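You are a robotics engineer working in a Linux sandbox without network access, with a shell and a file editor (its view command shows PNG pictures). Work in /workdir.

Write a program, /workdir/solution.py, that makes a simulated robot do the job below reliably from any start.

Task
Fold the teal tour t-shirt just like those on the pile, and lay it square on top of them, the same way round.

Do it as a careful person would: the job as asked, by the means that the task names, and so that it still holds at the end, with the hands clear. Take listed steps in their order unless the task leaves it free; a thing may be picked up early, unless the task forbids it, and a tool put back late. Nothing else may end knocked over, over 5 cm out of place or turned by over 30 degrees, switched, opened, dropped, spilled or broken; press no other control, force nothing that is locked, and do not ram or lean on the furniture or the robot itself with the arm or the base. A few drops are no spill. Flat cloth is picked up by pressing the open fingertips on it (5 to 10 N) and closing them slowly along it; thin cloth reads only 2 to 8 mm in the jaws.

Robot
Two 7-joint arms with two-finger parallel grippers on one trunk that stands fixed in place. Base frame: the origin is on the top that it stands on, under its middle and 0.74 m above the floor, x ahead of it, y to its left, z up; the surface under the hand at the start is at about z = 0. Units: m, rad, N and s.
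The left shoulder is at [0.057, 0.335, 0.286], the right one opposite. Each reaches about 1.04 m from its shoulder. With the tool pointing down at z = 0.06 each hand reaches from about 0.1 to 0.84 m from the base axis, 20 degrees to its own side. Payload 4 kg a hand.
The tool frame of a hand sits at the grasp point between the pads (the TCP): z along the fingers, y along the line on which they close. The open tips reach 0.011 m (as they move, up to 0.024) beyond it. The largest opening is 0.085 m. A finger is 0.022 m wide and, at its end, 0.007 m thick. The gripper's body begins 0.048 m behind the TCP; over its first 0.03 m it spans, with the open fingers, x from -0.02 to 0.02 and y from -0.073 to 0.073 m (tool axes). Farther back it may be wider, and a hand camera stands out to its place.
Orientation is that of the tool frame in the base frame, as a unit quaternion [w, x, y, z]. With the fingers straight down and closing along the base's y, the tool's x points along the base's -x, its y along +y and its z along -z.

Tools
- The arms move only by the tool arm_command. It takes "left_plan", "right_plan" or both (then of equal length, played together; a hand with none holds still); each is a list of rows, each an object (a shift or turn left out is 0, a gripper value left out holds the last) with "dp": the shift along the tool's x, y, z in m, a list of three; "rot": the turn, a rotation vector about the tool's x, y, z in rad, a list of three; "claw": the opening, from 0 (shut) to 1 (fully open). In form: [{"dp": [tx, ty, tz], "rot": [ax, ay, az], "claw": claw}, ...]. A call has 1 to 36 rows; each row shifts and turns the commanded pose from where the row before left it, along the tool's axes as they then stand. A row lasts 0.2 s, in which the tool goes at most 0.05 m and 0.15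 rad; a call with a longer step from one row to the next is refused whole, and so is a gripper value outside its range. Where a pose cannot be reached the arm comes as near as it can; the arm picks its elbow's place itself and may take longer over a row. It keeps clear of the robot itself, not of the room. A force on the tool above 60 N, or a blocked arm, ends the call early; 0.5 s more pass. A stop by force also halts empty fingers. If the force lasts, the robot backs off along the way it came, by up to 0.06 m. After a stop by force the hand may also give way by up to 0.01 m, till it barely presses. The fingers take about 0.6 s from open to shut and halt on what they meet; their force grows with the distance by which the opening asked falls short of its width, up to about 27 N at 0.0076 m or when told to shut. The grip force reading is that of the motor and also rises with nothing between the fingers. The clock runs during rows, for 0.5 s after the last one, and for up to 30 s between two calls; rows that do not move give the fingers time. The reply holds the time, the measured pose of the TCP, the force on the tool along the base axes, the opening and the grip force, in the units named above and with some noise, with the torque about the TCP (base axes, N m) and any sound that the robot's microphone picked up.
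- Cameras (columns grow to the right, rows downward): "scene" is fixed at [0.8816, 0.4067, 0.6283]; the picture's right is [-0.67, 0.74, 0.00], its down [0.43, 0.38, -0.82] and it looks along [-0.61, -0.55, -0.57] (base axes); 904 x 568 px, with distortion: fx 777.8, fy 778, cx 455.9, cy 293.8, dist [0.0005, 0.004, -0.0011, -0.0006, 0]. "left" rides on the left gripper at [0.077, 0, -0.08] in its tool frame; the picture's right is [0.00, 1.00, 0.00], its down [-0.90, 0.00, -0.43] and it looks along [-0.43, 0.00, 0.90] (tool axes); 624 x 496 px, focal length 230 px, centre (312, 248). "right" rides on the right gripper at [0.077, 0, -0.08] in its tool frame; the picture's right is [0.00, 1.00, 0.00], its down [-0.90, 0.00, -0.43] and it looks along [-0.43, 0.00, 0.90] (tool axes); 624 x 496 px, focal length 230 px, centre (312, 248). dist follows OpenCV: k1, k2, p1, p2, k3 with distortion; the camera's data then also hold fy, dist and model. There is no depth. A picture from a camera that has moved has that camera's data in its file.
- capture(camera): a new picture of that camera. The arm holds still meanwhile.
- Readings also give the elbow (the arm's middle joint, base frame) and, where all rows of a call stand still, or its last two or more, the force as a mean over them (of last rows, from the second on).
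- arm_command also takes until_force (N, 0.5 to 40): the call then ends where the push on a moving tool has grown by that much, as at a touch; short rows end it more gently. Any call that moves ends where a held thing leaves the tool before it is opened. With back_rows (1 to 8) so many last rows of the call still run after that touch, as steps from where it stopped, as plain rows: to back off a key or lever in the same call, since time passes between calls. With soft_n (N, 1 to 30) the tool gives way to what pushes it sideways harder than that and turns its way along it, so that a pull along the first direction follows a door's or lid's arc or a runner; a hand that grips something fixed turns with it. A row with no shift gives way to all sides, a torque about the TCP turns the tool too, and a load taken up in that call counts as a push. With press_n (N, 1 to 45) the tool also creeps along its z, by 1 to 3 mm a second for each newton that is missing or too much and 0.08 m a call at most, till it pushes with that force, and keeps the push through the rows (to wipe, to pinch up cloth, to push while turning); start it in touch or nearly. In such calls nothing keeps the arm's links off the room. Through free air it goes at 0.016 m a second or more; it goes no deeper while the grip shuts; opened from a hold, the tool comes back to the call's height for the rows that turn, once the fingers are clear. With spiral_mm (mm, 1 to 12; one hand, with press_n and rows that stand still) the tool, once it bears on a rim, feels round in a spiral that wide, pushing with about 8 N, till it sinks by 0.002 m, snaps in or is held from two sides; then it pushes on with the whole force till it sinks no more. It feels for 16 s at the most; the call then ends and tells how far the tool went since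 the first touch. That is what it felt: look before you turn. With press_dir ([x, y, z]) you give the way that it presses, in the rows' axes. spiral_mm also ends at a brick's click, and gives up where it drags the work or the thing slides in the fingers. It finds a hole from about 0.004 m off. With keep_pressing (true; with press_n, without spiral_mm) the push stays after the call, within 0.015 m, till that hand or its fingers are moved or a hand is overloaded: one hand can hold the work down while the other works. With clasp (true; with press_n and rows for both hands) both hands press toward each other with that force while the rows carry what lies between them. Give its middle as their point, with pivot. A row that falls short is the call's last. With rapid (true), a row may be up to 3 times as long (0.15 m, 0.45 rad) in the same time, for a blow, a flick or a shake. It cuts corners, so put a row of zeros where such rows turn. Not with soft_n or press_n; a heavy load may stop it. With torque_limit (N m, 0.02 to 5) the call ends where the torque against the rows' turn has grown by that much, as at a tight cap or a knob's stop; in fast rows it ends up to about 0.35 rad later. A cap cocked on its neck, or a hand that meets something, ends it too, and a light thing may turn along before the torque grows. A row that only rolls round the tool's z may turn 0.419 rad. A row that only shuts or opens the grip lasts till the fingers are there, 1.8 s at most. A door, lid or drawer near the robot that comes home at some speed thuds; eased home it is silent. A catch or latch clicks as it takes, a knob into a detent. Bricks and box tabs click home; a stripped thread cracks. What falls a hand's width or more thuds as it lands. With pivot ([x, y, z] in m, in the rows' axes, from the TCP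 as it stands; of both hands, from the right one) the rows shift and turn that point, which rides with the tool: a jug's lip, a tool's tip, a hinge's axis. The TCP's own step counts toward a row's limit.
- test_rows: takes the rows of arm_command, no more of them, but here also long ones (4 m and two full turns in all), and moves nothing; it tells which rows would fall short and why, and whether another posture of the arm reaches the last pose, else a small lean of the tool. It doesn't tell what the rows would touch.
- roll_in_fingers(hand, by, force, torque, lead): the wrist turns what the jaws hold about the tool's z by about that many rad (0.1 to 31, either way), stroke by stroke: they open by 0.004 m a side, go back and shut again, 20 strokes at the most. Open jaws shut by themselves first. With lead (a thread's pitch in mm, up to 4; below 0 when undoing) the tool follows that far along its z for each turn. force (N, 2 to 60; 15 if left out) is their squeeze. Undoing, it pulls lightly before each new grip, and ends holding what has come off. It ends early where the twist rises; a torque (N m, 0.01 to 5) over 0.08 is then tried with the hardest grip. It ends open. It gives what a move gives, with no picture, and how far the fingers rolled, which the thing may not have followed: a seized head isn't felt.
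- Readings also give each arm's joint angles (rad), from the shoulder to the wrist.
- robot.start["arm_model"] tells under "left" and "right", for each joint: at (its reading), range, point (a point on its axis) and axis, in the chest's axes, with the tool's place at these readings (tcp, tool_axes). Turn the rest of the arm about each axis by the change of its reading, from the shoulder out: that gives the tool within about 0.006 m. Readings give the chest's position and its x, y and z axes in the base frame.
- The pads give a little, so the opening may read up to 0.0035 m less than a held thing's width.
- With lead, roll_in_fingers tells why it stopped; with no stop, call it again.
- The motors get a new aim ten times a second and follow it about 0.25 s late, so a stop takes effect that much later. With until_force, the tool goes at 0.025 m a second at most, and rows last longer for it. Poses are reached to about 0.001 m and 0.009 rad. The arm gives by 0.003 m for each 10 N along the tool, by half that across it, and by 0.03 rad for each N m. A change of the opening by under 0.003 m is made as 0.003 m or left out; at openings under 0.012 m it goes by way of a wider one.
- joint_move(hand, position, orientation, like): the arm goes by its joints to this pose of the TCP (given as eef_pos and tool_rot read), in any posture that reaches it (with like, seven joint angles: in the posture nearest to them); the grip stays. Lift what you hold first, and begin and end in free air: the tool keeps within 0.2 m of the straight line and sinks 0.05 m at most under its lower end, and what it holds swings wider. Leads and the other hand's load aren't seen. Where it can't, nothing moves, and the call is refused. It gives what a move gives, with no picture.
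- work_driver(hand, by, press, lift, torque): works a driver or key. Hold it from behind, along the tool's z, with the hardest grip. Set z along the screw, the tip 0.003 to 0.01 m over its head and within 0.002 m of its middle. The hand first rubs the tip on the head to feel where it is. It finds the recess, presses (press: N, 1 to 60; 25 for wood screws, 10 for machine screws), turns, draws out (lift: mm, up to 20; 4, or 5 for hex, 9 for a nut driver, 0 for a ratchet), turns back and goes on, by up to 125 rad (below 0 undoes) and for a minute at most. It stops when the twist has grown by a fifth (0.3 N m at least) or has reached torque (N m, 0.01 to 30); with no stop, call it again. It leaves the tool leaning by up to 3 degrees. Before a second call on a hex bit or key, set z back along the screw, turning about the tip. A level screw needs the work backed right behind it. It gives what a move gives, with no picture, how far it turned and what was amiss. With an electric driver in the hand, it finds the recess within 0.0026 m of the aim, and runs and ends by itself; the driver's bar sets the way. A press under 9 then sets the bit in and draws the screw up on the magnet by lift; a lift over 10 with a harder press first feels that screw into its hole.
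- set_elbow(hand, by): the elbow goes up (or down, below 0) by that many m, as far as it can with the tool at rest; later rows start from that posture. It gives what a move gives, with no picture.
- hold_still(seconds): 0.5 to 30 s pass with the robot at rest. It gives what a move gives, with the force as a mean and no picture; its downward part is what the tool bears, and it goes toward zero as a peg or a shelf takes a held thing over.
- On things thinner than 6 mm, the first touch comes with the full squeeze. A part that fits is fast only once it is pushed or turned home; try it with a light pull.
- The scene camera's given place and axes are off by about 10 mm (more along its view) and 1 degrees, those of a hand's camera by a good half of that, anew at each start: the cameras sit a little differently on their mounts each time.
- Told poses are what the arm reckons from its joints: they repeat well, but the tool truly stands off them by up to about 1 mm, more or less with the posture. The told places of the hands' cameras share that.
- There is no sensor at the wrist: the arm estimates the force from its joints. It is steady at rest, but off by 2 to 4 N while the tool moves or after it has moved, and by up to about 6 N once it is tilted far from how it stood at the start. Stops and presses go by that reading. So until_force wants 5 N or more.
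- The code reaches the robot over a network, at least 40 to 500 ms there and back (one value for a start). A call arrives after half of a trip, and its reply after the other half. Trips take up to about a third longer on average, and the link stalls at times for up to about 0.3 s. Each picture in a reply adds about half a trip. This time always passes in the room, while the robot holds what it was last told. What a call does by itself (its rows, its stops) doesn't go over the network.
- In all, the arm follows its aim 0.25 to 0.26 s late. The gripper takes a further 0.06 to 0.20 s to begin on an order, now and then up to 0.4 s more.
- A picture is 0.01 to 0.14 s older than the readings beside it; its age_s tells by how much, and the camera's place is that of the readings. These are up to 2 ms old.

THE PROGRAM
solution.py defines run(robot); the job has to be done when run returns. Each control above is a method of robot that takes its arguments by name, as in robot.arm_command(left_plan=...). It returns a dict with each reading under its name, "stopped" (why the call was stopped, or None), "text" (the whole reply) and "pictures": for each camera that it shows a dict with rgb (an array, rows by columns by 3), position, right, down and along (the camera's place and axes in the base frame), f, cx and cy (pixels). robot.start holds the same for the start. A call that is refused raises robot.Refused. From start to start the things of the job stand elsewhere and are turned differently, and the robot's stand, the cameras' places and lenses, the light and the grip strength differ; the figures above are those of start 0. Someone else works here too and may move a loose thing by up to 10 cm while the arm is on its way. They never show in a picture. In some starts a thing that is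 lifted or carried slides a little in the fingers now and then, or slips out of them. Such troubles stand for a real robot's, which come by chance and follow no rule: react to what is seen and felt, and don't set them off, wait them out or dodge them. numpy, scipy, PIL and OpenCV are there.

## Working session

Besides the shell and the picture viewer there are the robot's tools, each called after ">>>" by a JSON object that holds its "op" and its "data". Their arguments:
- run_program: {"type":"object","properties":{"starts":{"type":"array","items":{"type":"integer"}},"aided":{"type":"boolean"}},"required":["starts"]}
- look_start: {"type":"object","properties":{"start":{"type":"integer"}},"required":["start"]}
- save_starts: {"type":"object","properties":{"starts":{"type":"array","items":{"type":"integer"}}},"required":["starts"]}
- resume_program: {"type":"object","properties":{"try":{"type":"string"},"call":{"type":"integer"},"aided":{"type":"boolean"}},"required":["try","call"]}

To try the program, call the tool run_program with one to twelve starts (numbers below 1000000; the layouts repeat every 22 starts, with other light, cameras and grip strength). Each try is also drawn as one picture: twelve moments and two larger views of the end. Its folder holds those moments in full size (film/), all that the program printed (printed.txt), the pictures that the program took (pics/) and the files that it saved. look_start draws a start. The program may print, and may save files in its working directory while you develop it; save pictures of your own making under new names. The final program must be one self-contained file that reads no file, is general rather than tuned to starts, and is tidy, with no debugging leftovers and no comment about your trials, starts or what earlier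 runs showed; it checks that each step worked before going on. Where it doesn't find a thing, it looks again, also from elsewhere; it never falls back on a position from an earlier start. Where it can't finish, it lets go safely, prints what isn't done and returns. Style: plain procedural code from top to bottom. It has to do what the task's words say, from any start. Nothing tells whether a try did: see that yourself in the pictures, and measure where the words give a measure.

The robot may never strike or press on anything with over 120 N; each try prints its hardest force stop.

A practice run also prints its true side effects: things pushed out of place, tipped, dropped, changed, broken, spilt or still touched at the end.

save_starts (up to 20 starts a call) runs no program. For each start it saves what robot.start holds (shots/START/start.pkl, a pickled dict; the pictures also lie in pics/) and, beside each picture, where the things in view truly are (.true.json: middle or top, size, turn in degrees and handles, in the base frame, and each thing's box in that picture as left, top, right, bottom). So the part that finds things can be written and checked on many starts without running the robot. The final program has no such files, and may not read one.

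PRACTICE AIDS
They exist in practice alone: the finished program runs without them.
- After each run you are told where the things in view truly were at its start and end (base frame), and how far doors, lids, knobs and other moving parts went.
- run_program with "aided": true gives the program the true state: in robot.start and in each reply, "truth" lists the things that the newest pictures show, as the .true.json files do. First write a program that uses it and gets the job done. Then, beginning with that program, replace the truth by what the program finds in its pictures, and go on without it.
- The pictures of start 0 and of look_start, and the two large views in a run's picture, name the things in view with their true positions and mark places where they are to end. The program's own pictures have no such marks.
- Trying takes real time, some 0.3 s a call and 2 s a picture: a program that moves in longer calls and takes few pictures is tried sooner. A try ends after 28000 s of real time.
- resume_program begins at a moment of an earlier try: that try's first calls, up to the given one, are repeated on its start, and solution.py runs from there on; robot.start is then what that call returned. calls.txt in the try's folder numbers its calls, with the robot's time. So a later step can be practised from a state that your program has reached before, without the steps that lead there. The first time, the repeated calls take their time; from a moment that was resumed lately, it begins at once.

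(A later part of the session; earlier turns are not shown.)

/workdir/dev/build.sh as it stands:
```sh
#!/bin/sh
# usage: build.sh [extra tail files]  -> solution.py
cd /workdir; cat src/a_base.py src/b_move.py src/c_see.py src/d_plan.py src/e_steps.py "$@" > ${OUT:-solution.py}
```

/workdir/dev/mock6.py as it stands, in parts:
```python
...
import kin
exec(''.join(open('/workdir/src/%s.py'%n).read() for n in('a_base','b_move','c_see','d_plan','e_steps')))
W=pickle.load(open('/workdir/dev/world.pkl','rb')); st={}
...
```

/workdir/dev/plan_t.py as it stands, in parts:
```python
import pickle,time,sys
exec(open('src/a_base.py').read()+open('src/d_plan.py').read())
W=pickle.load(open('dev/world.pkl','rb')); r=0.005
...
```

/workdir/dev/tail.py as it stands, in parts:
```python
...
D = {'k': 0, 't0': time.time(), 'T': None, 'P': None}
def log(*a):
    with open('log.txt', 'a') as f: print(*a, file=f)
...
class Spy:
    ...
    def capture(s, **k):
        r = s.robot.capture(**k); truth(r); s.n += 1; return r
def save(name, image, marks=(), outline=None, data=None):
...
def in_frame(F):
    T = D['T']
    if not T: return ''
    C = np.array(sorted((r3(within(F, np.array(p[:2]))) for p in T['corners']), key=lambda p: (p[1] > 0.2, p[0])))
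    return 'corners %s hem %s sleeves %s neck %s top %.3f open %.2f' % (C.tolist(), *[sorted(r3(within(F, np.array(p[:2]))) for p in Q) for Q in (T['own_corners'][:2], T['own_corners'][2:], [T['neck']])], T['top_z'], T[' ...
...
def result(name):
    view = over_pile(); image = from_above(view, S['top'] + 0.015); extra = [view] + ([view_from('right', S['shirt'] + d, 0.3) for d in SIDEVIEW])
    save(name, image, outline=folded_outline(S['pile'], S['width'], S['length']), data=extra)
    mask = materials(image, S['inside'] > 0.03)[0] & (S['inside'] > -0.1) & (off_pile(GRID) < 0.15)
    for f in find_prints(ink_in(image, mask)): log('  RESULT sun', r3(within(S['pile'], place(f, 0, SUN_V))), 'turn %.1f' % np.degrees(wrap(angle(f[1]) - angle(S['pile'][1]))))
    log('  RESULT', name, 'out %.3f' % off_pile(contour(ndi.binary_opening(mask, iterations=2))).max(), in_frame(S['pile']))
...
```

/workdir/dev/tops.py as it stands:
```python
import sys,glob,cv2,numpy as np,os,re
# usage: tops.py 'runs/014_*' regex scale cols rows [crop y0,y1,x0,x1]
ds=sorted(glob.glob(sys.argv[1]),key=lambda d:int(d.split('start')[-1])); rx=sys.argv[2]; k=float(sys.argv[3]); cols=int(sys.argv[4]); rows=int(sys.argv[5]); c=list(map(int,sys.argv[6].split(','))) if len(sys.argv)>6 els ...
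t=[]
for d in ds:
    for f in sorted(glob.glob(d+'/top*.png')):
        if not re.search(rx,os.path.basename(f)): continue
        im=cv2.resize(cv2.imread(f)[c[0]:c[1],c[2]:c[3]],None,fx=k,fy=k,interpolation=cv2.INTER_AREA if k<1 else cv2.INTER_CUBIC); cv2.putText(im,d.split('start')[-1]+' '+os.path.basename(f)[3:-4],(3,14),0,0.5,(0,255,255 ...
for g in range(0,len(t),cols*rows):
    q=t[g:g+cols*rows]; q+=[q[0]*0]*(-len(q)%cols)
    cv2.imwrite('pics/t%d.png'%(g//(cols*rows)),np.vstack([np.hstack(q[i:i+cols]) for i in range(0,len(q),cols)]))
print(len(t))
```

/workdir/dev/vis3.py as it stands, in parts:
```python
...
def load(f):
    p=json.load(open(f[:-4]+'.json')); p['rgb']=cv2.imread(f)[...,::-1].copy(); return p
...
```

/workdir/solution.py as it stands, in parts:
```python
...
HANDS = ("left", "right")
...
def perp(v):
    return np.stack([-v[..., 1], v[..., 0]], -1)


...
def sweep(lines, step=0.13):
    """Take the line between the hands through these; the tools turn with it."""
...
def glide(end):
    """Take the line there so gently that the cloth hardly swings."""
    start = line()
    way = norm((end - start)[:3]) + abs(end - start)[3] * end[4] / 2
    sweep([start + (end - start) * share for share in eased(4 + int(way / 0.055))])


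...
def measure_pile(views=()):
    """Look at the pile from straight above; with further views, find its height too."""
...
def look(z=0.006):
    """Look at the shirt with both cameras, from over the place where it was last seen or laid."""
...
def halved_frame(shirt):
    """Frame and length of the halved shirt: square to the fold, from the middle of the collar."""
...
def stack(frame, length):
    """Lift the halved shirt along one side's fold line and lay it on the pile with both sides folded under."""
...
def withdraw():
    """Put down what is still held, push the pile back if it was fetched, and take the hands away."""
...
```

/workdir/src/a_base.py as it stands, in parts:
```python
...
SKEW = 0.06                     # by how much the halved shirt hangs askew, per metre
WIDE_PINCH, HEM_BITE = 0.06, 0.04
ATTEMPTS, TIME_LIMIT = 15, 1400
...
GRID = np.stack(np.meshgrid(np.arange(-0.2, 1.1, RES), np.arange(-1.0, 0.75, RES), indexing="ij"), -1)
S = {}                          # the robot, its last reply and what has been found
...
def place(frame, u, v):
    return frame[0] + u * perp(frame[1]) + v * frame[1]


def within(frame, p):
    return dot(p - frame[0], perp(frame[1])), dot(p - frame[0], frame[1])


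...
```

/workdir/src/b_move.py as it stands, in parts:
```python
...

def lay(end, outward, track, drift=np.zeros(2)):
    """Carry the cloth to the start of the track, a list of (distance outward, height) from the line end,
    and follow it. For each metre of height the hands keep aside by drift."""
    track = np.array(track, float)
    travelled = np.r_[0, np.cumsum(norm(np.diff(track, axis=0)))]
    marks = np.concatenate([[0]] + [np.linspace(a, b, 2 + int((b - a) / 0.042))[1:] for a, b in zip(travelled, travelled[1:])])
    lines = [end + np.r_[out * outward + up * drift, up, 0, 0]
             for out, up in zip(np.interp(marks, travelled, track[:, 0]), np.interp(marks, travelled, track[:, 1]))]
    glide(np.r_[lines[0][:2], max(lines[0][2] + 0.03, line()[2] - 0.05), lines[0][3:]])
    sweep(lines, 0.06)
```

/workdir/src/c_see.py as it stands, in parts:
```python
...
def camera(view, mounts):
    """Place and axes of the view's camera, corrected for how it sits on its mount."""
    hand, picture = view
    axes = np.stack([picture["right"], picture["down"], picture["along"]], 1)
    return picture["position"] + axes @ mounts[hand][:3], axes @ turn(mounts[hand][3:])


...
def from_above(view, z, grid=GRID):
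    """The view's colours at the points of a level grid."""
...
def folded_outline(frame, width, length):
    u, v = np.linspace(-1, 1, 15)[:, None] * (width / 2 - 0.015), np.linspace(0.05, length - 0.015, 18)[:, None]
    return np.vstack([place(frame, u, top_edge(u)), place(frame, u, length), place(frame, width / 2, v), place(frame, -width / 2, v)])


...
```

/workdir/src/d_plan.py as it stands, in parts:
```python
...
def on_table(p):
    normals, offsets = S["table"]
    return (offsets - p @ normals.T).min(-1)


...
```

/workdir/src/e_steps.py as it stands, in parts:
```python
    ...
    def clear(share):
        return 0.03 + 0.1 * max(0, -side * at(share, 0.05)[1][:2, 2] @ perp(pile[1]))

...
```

View /workdir/pics/z0.png

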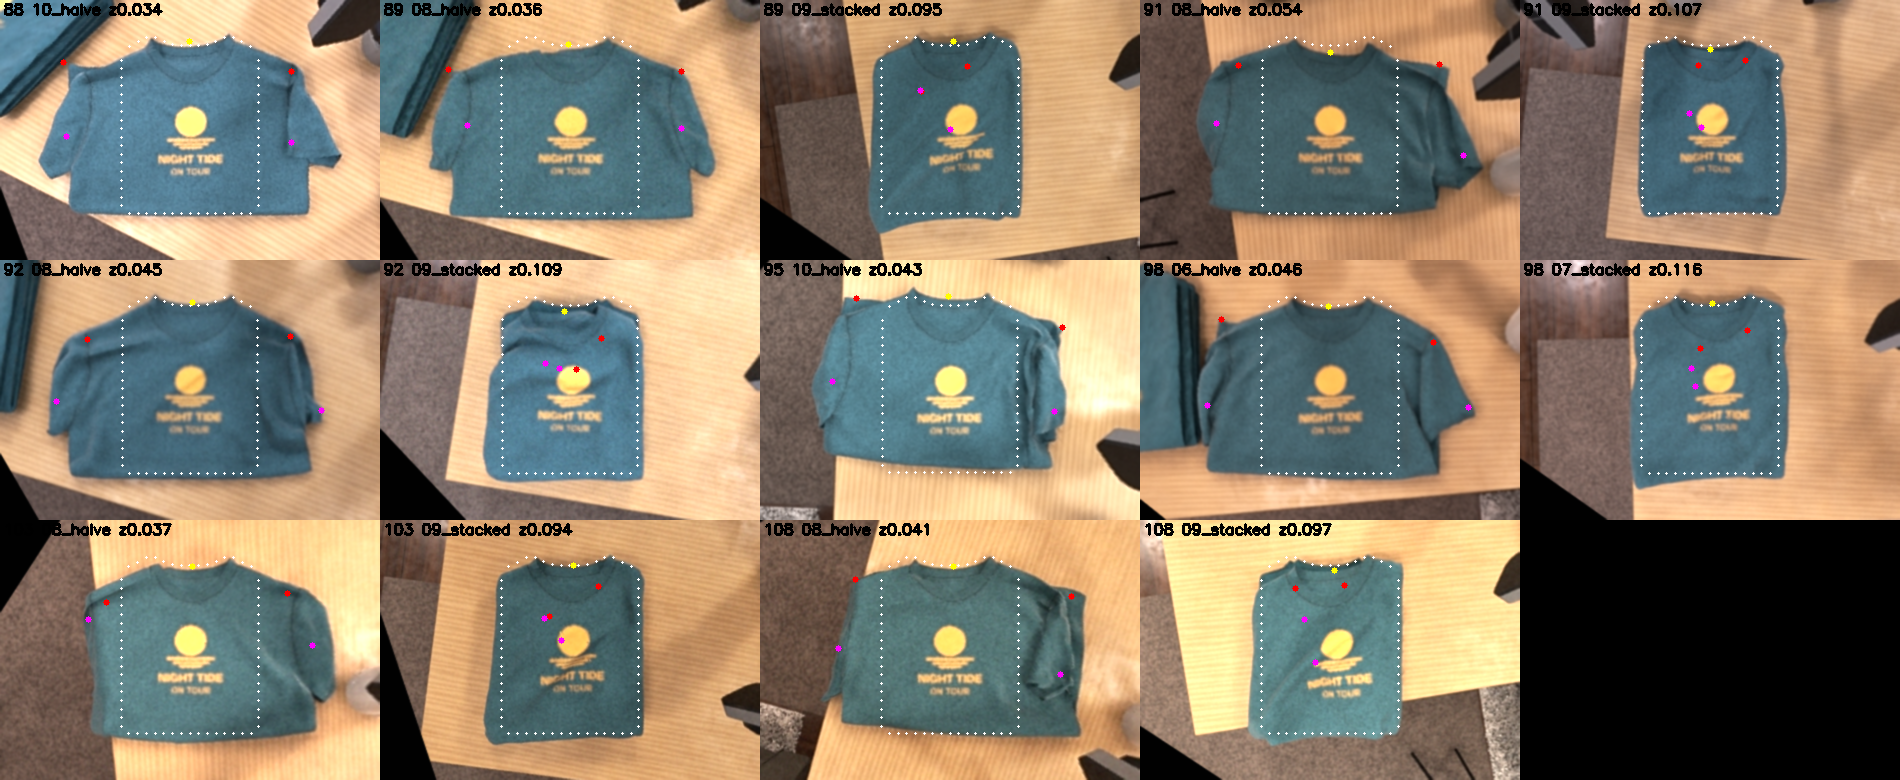

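```bash
cd /workdir && python3 - <<'E'
import pickle,glob,json
for f in sorted(glob.glob('runs/018_*/look*stacked.pkl')):
    L=pickle.load(open(f,'rb')); T=L['T']; print(f[5:17],{k:v for k,v in T.items() if k not in('own_corners','corners','name','neck')})
print(L['T']); print(L['P'])
print(json.load(open('shots/0/pics/000_scene.true.json')))
E
python3 dev/tops.py 'runs/018_*' 'lay_between' 0.55 6 5 30,400,30,560
```

```text
018_start103 {'centre': [0.564, -0.478, 0.07], 'top_z': 0.094, 'lies_open': 0.31}
018_start108 {'centre': [0.72, -0.296, 0.068], 'top_z': 0.097, 'lies_open': 0.3}
018_start89/ {'centre': [0.704, -0.296, 0.07], 'top_z': 0.095, 'lies_open': 0.31}
018_start91/ {'centre': [0.376, -0.234, 0.072], 'top_z': 0.107, 'lies_open': 0.27}
018_start92/ {'centre': [0.778, -0.212, 0.073], 'top_z': 0.109, 'lies_open': 0.29}
018_start98/ {'centre': [0.639, -0.232, 0.072], 'top_z': 0.116, 'lies_open': 0.31}
{'name': 'teal tour t-shirt', 'centre': [0.639, -0.232, 0.072], 'corners': [[0.852, -0.218, 0.065], [0.649, -0.026, 0.095], [0.411, -0.25, 0.073], [0.613, -0.444, 0.066]], 'top_z': 0.116, 'own_corners': [[0.582, -0.311, 0.066], [0.492, -0.267, 0.064], [0.624, -0.296, 0.071], [0.645, -0.265, 0.06]], 'lies_open': 0.31, 'neck': [0.501, -0.355, 0.061]}
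{'name': 'folded tour t-shirt', 'centre': [0.624, -0.248, 0.049], 'size': [0.286, 0.372, 0.02], 'yaw': 133.0, 'tilt': 0, 'foot_top_z': [0.039, 0.059]}
{'time_s': 0.0, 'things': [{'name': 'teal tour t-shirt', 'centre': [0.553, -0.042, 0.041], 'corners': [[0.632, 0.075, 0.002], [0.464, 0.038, 0.011], [0.441, -0.136, 0.012], [0.64, -0.116, 0.029]], 'top_z': 0.141, 'own_corners': [[0.442, -0.131, 0.002], [0.538, -0.032, 0.001], [0.57, -0.156, 0.003], [0.449, -0.057, 0.001]], 'lies_open': 0.13, 'neck': [0.637, 0.07, 0.009], 'box': [214, 367, 455, 588]}, {'name': 'folded tour t-shirt', 'centre': [0.694, -0.292, 0.049], 'size': [0.286, 0.372, 0.02], 'yaw': 118.0, 'tilt': 0, 'foot_top_z': [0.039, 0.059], 'box': [-11, 312, 254, 577]}, {'name': 'folded tour t-shirt', 'centre': [0.686, -0.293, 0.029], 'size': [0.286, 0.372, 0.02], 'yaw': 119.0, 'tilt': 0, 'foot_top_z': [0.016, 0.041], 'box': [-11, 353, 259, 588]}, {'name': 'folded tour t-shirt', 'centre': [0.687, -0.302, 0.009], 'size': [0.286, 0.372, 0.02], 'yaw': 116.0, 'tilt': 0, 'foot_top_z': [-0.004, 0.022], 'box': [-11, 366, 262, 588]}]}
28
```

View /workdir/pics/t0.png

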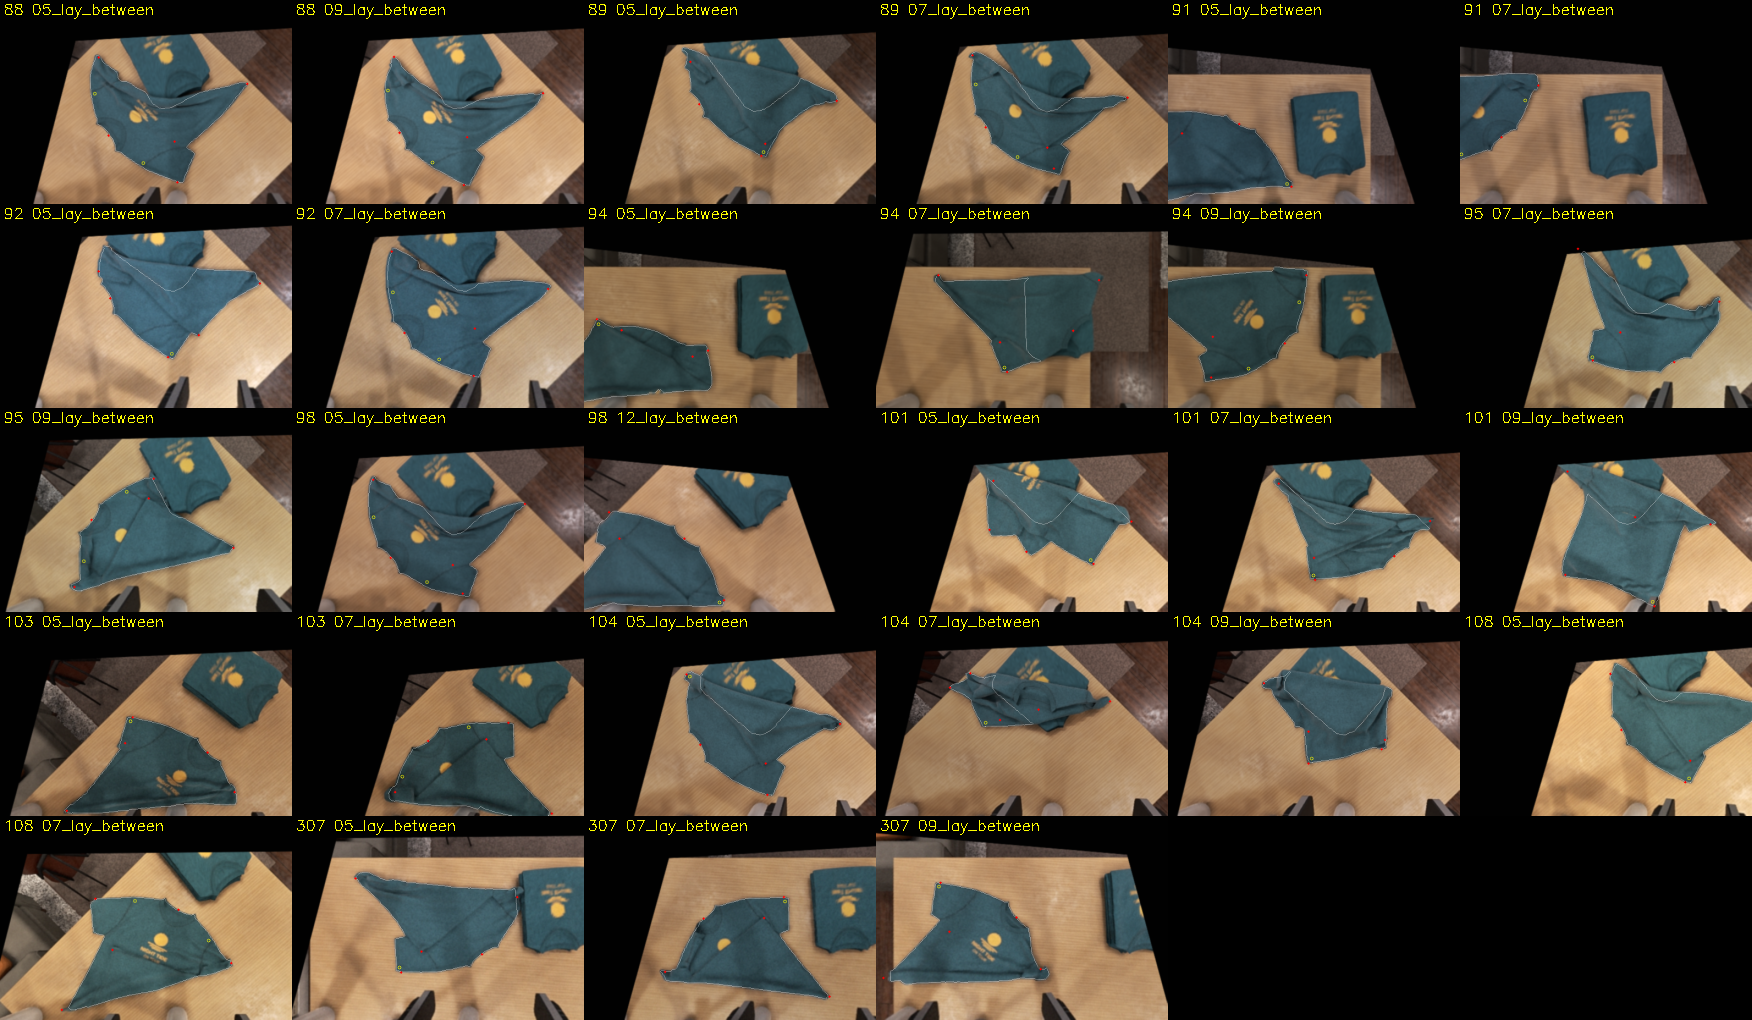

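```bash
cd /workdir && ls runs/018_start91/film | tail -4; python3 - <<'E'
import sys,glob,pickle,os
exec(''.join(open('/workdir/src/%s.py'%n).read() for n in('a_base','b_move','c_see','d_plan','e_steps')))
t=[]
for f in sorted(glob.glob('runs/018_*/look*stacked.pkl')):
    L=pickle.load(open(f,'rb')); S.clear(); S.update(L['S']); F=S['pile']; res=0.001
    v,u=np.meshgrid(np.arange(-0.05,0.42,res),np.arange(-0.2,0.2,res),indexing='ij')
    im=from_above(L['data'][0],S['top']+0.015,place(F,u[...,None],v[...,None])); g=im[...,1]; m=np.median(g[150:350,100:300])
    im=np.uint8(np.clip((im/m*120-120)*2.2+130,0,255))[...,::-1].copy()
    px=lambda a,b:(int((a+0.2)/res),int((b+0.05)/res))
    for P in folded_outline(F,S['width'],S['length']): cv2.circle(im,px(*within(F,P)),1,(0,0,0),-1)
    for P in L['T']['corners']: cv2.circle(im,px(*within(F,np.array(P[:2]))),3,(0,0,255),-1); cv2.putText(im,'%.3f'%P[2],(min(340,px(*within(F,np.array(P[:2])))[0]),px(*within(F,np.array(P[:2])))[1]-6),0,0.45,(0,0,255),1)
    cam=within(F,np.array(L['data'][0][1]['position'][:2])); cv2.putText(im,f[14:17]+' cam %.2f %.2f'%cam,(3,14),0,0.5,(0,0,0),2); t.append(im)
cv2.imwrite('pics/z0.png',np.vstack([np.hstack(t[:3]),np.hstack(t[3:6])]))
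E
```

```text
08_196s.png
09_237s.png
10_288s.png
11_322s.png
```

View /workdir/pics/z0.png

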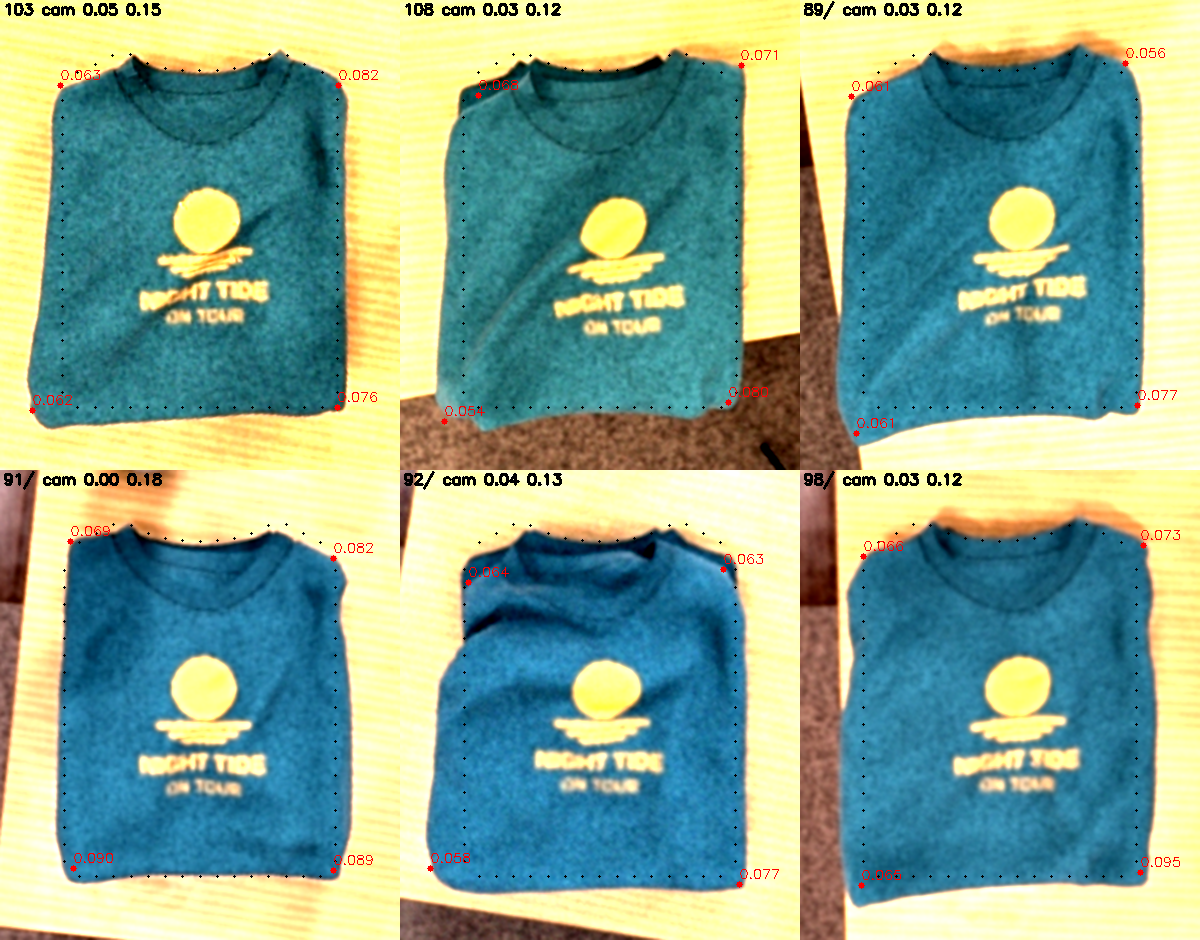

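View /workdir/runs/018_start91/film.png

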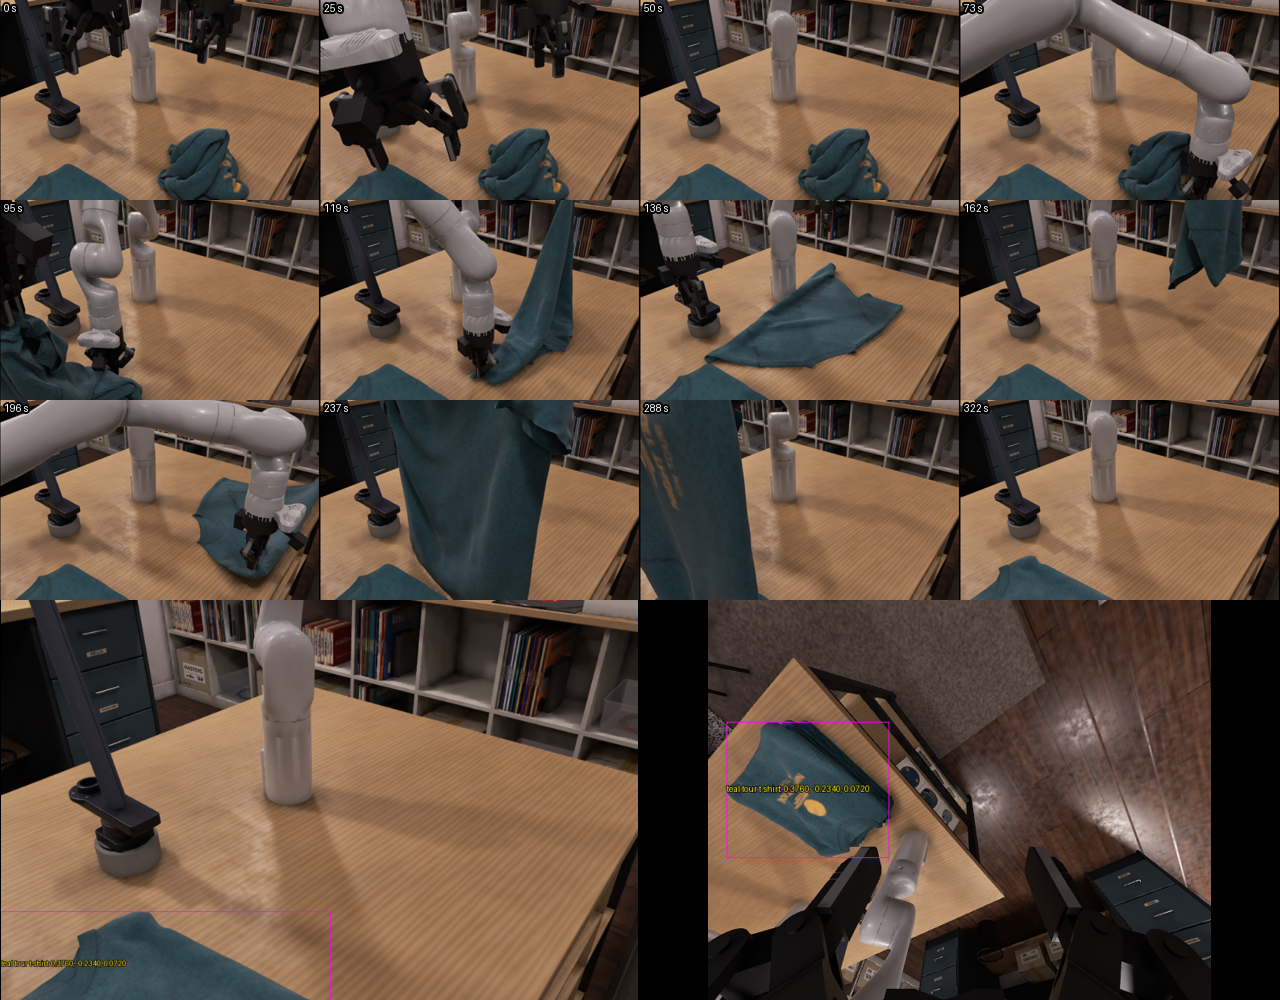

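```bash
cd /workdir && python3 - <<'E'
import re
pw=pt=0; o=[]
for l in open('runs/018_start98/log.txt'):
    m=re.match(r'(\d+) (\S+) (\S+) w(\d+) t ([\d.]+)',l)
    if m:
        w,t=int(m[4]),float(m[5])
        if 20<int(m[1])<92: o.append('%s %s%s %d/%.0f'%(m[1],m[2][:24],m[3],w-pw,t-pt))
        pw,pt=w,t
print(' | '.join(o))
E
grep -n "" runs/018_start98/calls.txt | sed -n 74,84p | cut -c1-120; grep TEXT runs/018_start88/log.txt | head -2 | cut -c1-330; grep -B3 -A3 MISHAP runs/018_start88/log.txt | grep -v " Q " | cut -c1-250 | head
```

```text
21 travel<over_pilel 13/7 | 22 travel<view_fromr 3/2 | 24 travel<lookr 8/4 | 25 travel<lookl 4/4 | 28 travel<pick_upr 8/5 | 29 travel<pinchl 4/3 | 30 pinch<take/2 4/1 | 31 pinch<take/16 89/4 | 32 hang<spread/21 118/5 | 33 hang<spread/17 72/4 | 34 travel<view_fromr 85/5 | 36 travel<pinchr 60/3 | 37 pinch<take/2 16/1 | 38 pinch<take/16 69/4 | 39 hang<spread/6 47/2 | 40 hang<spread/19 92/5 | 41 hang<spread/16 64/4 | 42 travel<view_froml 40/4 | 44 travel<pinchl 53/4 | 45 pinch<take/2 12/1 | 46 pinch<take/16 49/4 | 47 lay_between<spread/6 46/3 | 48 glide<lay_between/9 35/2 | 49 lay_between<spread/2 25/2 | 50 glide<lay/7 30/2 | 51 lay<lay_between/17 69/4 | 52 let_go<lay_between/7 35/2 | 53 travel<lookl 5/3 | 54 travel<lookr 4/4 | 57 travel<pinchl 13/11 | 58 travel<pinchr 5/4 | 59 pinch<lift_line/2 2/1 | 60 pinch<lift_line/16 40/4 | 61 glide<lift_line/16 165/4 | 62 glide<lay/14 107/4 | 63 lay<halve/27 174/6 | 64 let_go<halve/7 28/2 | 65 travel<over_pile/1 1/1 | 66 travel<over_pilel 7/7 | 67 travel<view_from/1 2/1 | 68 travel<view_fromr 9/8 | 70 travel<lookr 4/3 | 71 travel<lookl 6/4 | 74 travel<over_pilel 9/4 | 75 travel<view_fromr 3/3 | 77 travel<pinchl 8/4 | 78 travel<pinchr 4/3 | 79 pinch<lift_line/2 1/1 | 80 pinch<lift_line/16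 67/4 | 81 glide<lift_line/15 94/4 | 82 glide<lay/9 53/3 | 83 lay<stack/19 107/5 | 84 let_go<stack/7 33/2 | 85 travel<over_pile/7 6/3 | 86 travel<view_fromr 2/2 | 88 travel<over_pilel 5/3 | 89 travel<view_fromr 0/1 | 91 travel<lookr 4/2
74:74 205.3 s joint_move
75:75 208.0 s joint_move
76:76 208.1 s capture
77:77 212.2 s joint_move
78:78 215.5 s joint_move
79:79 216.6 s arm_command
80:80 220.4 s arm_command
81:81 224.4 s arm_command
82:82 227.0 s arm_command
83:83 231.6 s arm_command
84:84 234.1 s arm_command
   TEXT time: 149.6 left_eef_pos: [0.7254, 0.0605, 0.1381] left_tool_rot: [0.0, 0.913, 0.408, 0.003] left_contact_force: [-0.4, 1.0, -1.0] left_wrist_torque: [-0.01, 0.0, 0.09] left_finger_gap: 0.0851 left_grip_force: 0.1 left_joint angles: [0.387, 1.33, 0.148, 0.04, -0.145, 1.768, -1.222] left_elbow: [0.44
   TEXT time: 304.4 left_eef_pos: [0.7271, 0.059, 0.1389] left_tool_rot: [-0.002, 0.784, -0.62, 0.004] left_contact_force: [0.3, 1.3, 0.4] left_wrist_torque: [-0.11, -0.05, 0.04] left_finger_gap: 0.0851 left_grip_force: 0.1 left_joint angles: [0.41, 1.326, 1.199, 0.035, -1.189, 1.794, 0.962] left_elbow: [0.
65 glide<lift_line /16 w1491 t 194.7 stopped in row 12 (left hand): the held thing left the tool; the commanded pose is now the measured one | l [0.648, -0.099, 0.58] F[1, 0, -1] g0.0000 | r [0.332, -0.318, 0.58] F[0, 1, 0] g0.0000
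  MISHAP halve stopped in row 12 (left hand): the held thing left the tool; the commanded pose is now the measured one
66 open_hands<spread /3 w1511 t 196.1  | l [0.648, -0.098, 0.583] F[0, 1, 0] g0.0851 | r [0.332, -0.318, 0.583] F[-2, 0, -3] g0.0851
== pick_up
```

```bash
cd /workdir && python3 - <<'E'
def sub(f,a,b):
    s=open(f).read(); assert s.count(a)==1,(f,a,s.count(a)); open(f,'w').write(s.replace(a,b))
d,e,b,a,c='src/d_plan.py','src/e_steps.py','src/b_move.py','src/a_base.py','src/c_see.py'
sub(b,'def lay(end, outward, track, drift=np.zeros(2)):','def lay(end, outward, track, drift=np.zeros(2), slew=0.0):')
sub(b,'For each metre of height the hands keep aside by drift."""','For each metre of height the line keeps aside by drift and turned by slew."""')
sub(b,'up * drift, up, 0, 0]','up * drift, up, up * slew, 0]')
sub(a,'WIDE_PINCH, HEM_BITE = 0.06, 0.04','WIDE_PINCH, HEM_BITE = 0.06, 0.027')
E
cat > dev/res.py <<'E'
# usage: res.py run:call:pkl ...  -> dev/states.py (saved S for resumed tries, keyed by the robot's time)
import sys,pickle,base64,glob,zlib
out={}
for a in sys.argv[1:]:
    run,call,name=a.split(':'); t=float(open('runs/%s/calls.txt'%run).read().split('\n')[int(call)-1].split()[1])
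    out[t]=pickle.load(open(glob.glob('runs/%s/look%s*.pkl'%(run,name))[0],'rb'))['S']
open('dev/states.py','w').write('''import base64, zlib
STATES = pickle.loads(zlib.decompress(base64.b64decode(%r)))
def restore(robot):
    S.clear(); S.update(STATES[min(STATES, key=lambda t: abs(t - robot.start['time']))]); S.update(robot=robot, reply=robot.start); S['inside'] = on_table(GRID)
'''%base64.b64encode(zlib.compress(pickle.dumps(out,protocol=2))).decode()); print(list(out))
E
grep -h "let_go<halve" runs/018_start103/log.txt runs/018_start98/log.txt | cut -c1-50; sed -n '85,90p' runs/018_start103/calls.txt; ls runs/018_start103 runs/018_start98 | grep look
```

```text
88 let_go<halve /7 w2740 t 260.3  | l [0.619, -0.1
64 let_go<halve /7 w1743 t 177.9  | l [0.19, 0.162
85 246.8 s arm_command
86 250.8 s arm_command
87 257.6 s arm_command
88 260.3 s arm_command
89 261.6 s arm_command
90 266.6 s joint_move
look01_survey.pkl
look02_pick_up.pkl
look03_hang.pkl
look04_hang.pkl
look05_lay_between.pkl
look06_hang.pkl
look07_lay_between.pkl
look08_halve.pkl
look09_stacked.pkl
look10_pick_up.pkl
look11_pick_up.pkl
look01_survey.pkl
look02_pick_up.pkl
look03_hang.pkl
look04_hang.pkl
look05_lay_between.pkl
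look06_halve.pkl
look07_stacked.pkl
look08_pick_up.pkl
look09_pick_up.pkl
look10_hang.pkl
look11_hang.pkl
look12_lay_between.pkl
```

```bash
cd /workdir && python3 dev/res.py 018_start103:88:08 018_start98:64:06 && cat > dev/x19.py <<'E'
plain_lay = lay
def lay(end, outward, track, drift=np.zeros(2), slew=0.0):
    F = S['pile']; u, v = perp(F[1]), F[1]
    for i, (name, d, y) in enumerate((('yaw', 0.06 * u, 0.55), ('shift', 0.1 * u - 0.03 * v, 0.0), ('yaw+drift', 0.06 * u - 0.04 * v, 0.55))):
        if i: glide(end + np.r_[0.15 * outward, 0.52, 0, 0])
        mid = (0.1, 0.032 + (track[1][1] - 0.032) * 0.09 / (track[1][0] - 0.01))
        plain_lay(end, outward, track[:2] + [mid], d, y)
        views = [capture(h) for h in HANDS]; save('mid', from_above(views[0], S['top'] + 0.015), data=views); log('  VARIANT mid', name, in_frame(F))
        sweep([end + np.r_[s * outward + z * d, z, z * y, 0] for s, z in ((0.07, mid[1] * 0.75), (0.04, mid[1] * 0.5), (0.01, 0.032), (0, 0.02))], 0.06); log('  VARIANT end', name, in_frame(F))
def real_run(robot):
    restore(robot); D['stage'] = 'halve'
    measure_pile(); stack(*halved_frame(look(0.012)))
    withdraw(); result('home')
E
dev/build.sh dev/tail.py dev/states.py dev/x19.py; python3 -m py_compile solution.py
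```

```text
[260.3, 177.9]
```

>>> {"op": "resume_program", "data": {"try": "018_start103", "call": 88, "aided": true}}

```text
start 103: the program ran to its end; ended at 388 s after 50 calls; force stops 0; side effects: none; picture: runs/019_start103/film.png
truly, at the start (base frame, m): teal tour t-shirt middle [0.519, -0.311, 0.041], its own corners (two of the hem, then the upper outer ends) [[0.395, -0.382, 0.002], [0.505, -0.298, 0.001], [0.518, -0.426, 0.003], [0.414, -0.309, 0.001]], the middle of its top edge [0.62, -0.214, 0.009], 13% lying open; folded tour t-shirt middle [0.638, -0.58, 0.049], turned 143.0 degrees; folded tour t-shirt middle [0.633, -0.587, 0.029], turned 144.0 degrees; folded tour t-shirt middle [0.635, -0.597, 0.009], turned 141.0 degrees
truly, at the end (base frame, m): teal tour t-shirt middle [0.645, -0.555, 0.071], its own corners (two of the hem, then the upper outer ends) [[0.608, -0.659, 0.061], [0.515, -0.63, 0.07], [0.645, -0.636, 0.082], [0.639, -0.613, 0.06]], the middle of its top edge [0.526, -0.693, 0.062], 30% lying open; folded tour t-shirt middle [0.616, -0.579, 0.009], turned 140.0 degrees; folded tour t-shirt middle [0.627, -0.571, 0.049], turned 141.0 degrees; folded tour t-shirt middle [0.627, -0.586, 0.029], turned 143.0 degrees
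le "solution.py", line 1000, in slide_pile
    move([{"right": at(1, clear(1), up)} for up in (0.002, S["top"] + 0.12)], 0.03)
    ~~~~^^^^^^^^^^^^^^^^^^^^^^^^^^^^^^^^^^^^^^^^^^^^^^^^^^^^^^^^^^^^^^^^^^^^^^^^^^^
  File "solution.py", line 211, in move
    raise Mishap(stopped)
<run_path>.Mishap: stopped in row 3 (right hand): the held thing left the tool; the commanded pose is now the measured one
```

```bash
cd /workdir; ls -d runs/019*; grep -hE "VARIANT|RESULT|SLID|PILE|HALVED|glide<lift|MISHAP" runs/019*/log.txt | sed -E 's/margins.*//' | cut -c1-250; tail -2 runs/019*/log.txt | cut -c1-100
```

```text
runs/019_start103
   PILE [0.638, -0.58, 0.049] 143.0
  PILEFIT [0.638, -0.579] 143.2 [0.275, 0.358, 0.055] 
  HALVED L 0.359 top [0.061, 0.034, 0.011, 0.02, 0.001, 0.027, 0.05] corners [[-0.215, 0.07], [0.259, 0.091], [-0.202, 0.345], [0.24, 0.344]] hem [[-0.17, 0.085], [0.192, 0.066]] sleeves [[-0.206, 0.119], [0.242, 0.172]] neck [[0.003, 0.014]] top 0.0
   PILE [0.541, -0.493, 0.049] 142.0
  SLID [0.533, -0.501] 147.8
  PILEFIT [0.542, -0.493] 142.4 [0.275, 0.358, 0.055] 
24 glide<lift_line /15 w89 t 326.9  | l [0.382, 0.025, 0.575] F[0, -1, -2] g0.0068 | r [0.529, -0.152, 0.574] F[0, -1, -2] g0.0072
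  VARIANT mid yaw corners [[-0.162, 0.043], [0.036, 0.029], [-0.162, 0.384], [0.047, 0.361]] hem [[-0.046, 0.11], [-0.008, 0.069]] sleeves [[-0.085, 0.152], [-0.012, 0.167]] neck [[-0.061, 0.034]] top 0.190 open 0.23
  VARIANT end yaw corners [[-0.139, 0.043], [0.134, 0.026], [-0.125, 0.378], [0.132, 0.361]] hem [[-0.031, 0.11], [0.062, 0.065]] sleeves [[-0.052, 0.139], [-0.012, 0.166]] neck [[0.007, 0.026]] top 0.109 open 0.28
  VARIANT mid shift corners [[-0.142, 0.02], [0.024, 0.001], [-0.156, 0.368], [0.042, 0.357]] hem [[-0.014, 0.101], [0.001, 0.061]] sleeves [[-0.088, 0.143], [-0.013, 0.146]] neck [[-0.022, 0.036]] top 0.188 open 0.22
  VARIANT end shift corners [[-0.133, 0.029], [0.137, 0.027], [-0.126, 0.37], [0.13, 0.361]] hem [[-0.012, 0.101], [0.059, 0.061]] sleeves [[-0.051, 0.136], [-0.013, 0.146]] neck [[0.012, 0.02]] top 0.103 open 0.28
  VARIANT mid yaw+drift corners [[-0.163, 0.027], [0.009, 0.001], [-0.157, 0.377], [0.047, 0.355]] hem [[-0.044, 0.098], [-0.011, 0.06]] sleeves [[-0.1, 0.145], [-0.035, 0.154]] neck [[-0.056, 0.028]] top 0.188 open 0.23
  VARIANT end yaw+drift corners [[-0.151, 0.039], [0.135, 0.027], [-0.125, 0.376], [0.128, 0.359]] hem [[-0.038, 0.098], [0.056, 0.062]] sleeves [[-0.053, 0.139], [-0.034, 0.153]] neck [[0.007, 0.021]] top 0.101 open 0.29
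  RESULT sun [0.005, 0.17] turn 2.1
  RESULT stacked out 0.033 corners [[-0.153, 0.039], [0.136, 0.026], [-0.126, 0.377], [0.139, 0.356]] hem [[-0.038, 0.099], [0.053, 0.063]] sleeves [[-0.054, 0.139], [-0.034, 0.153]] neck [[0.005, 0.021]] top 0.099 open 0.30
   PILE [0.627, -0.571, 0.049] 141.0
  MISHAP slide_pile stopped in row 3 (right hand): the held thing left the tool; the commanded pose is now the measured one
<run_path>.Mishap: stopped in row 3 (right hand): the held thing left the tool; the commanded pose i
```

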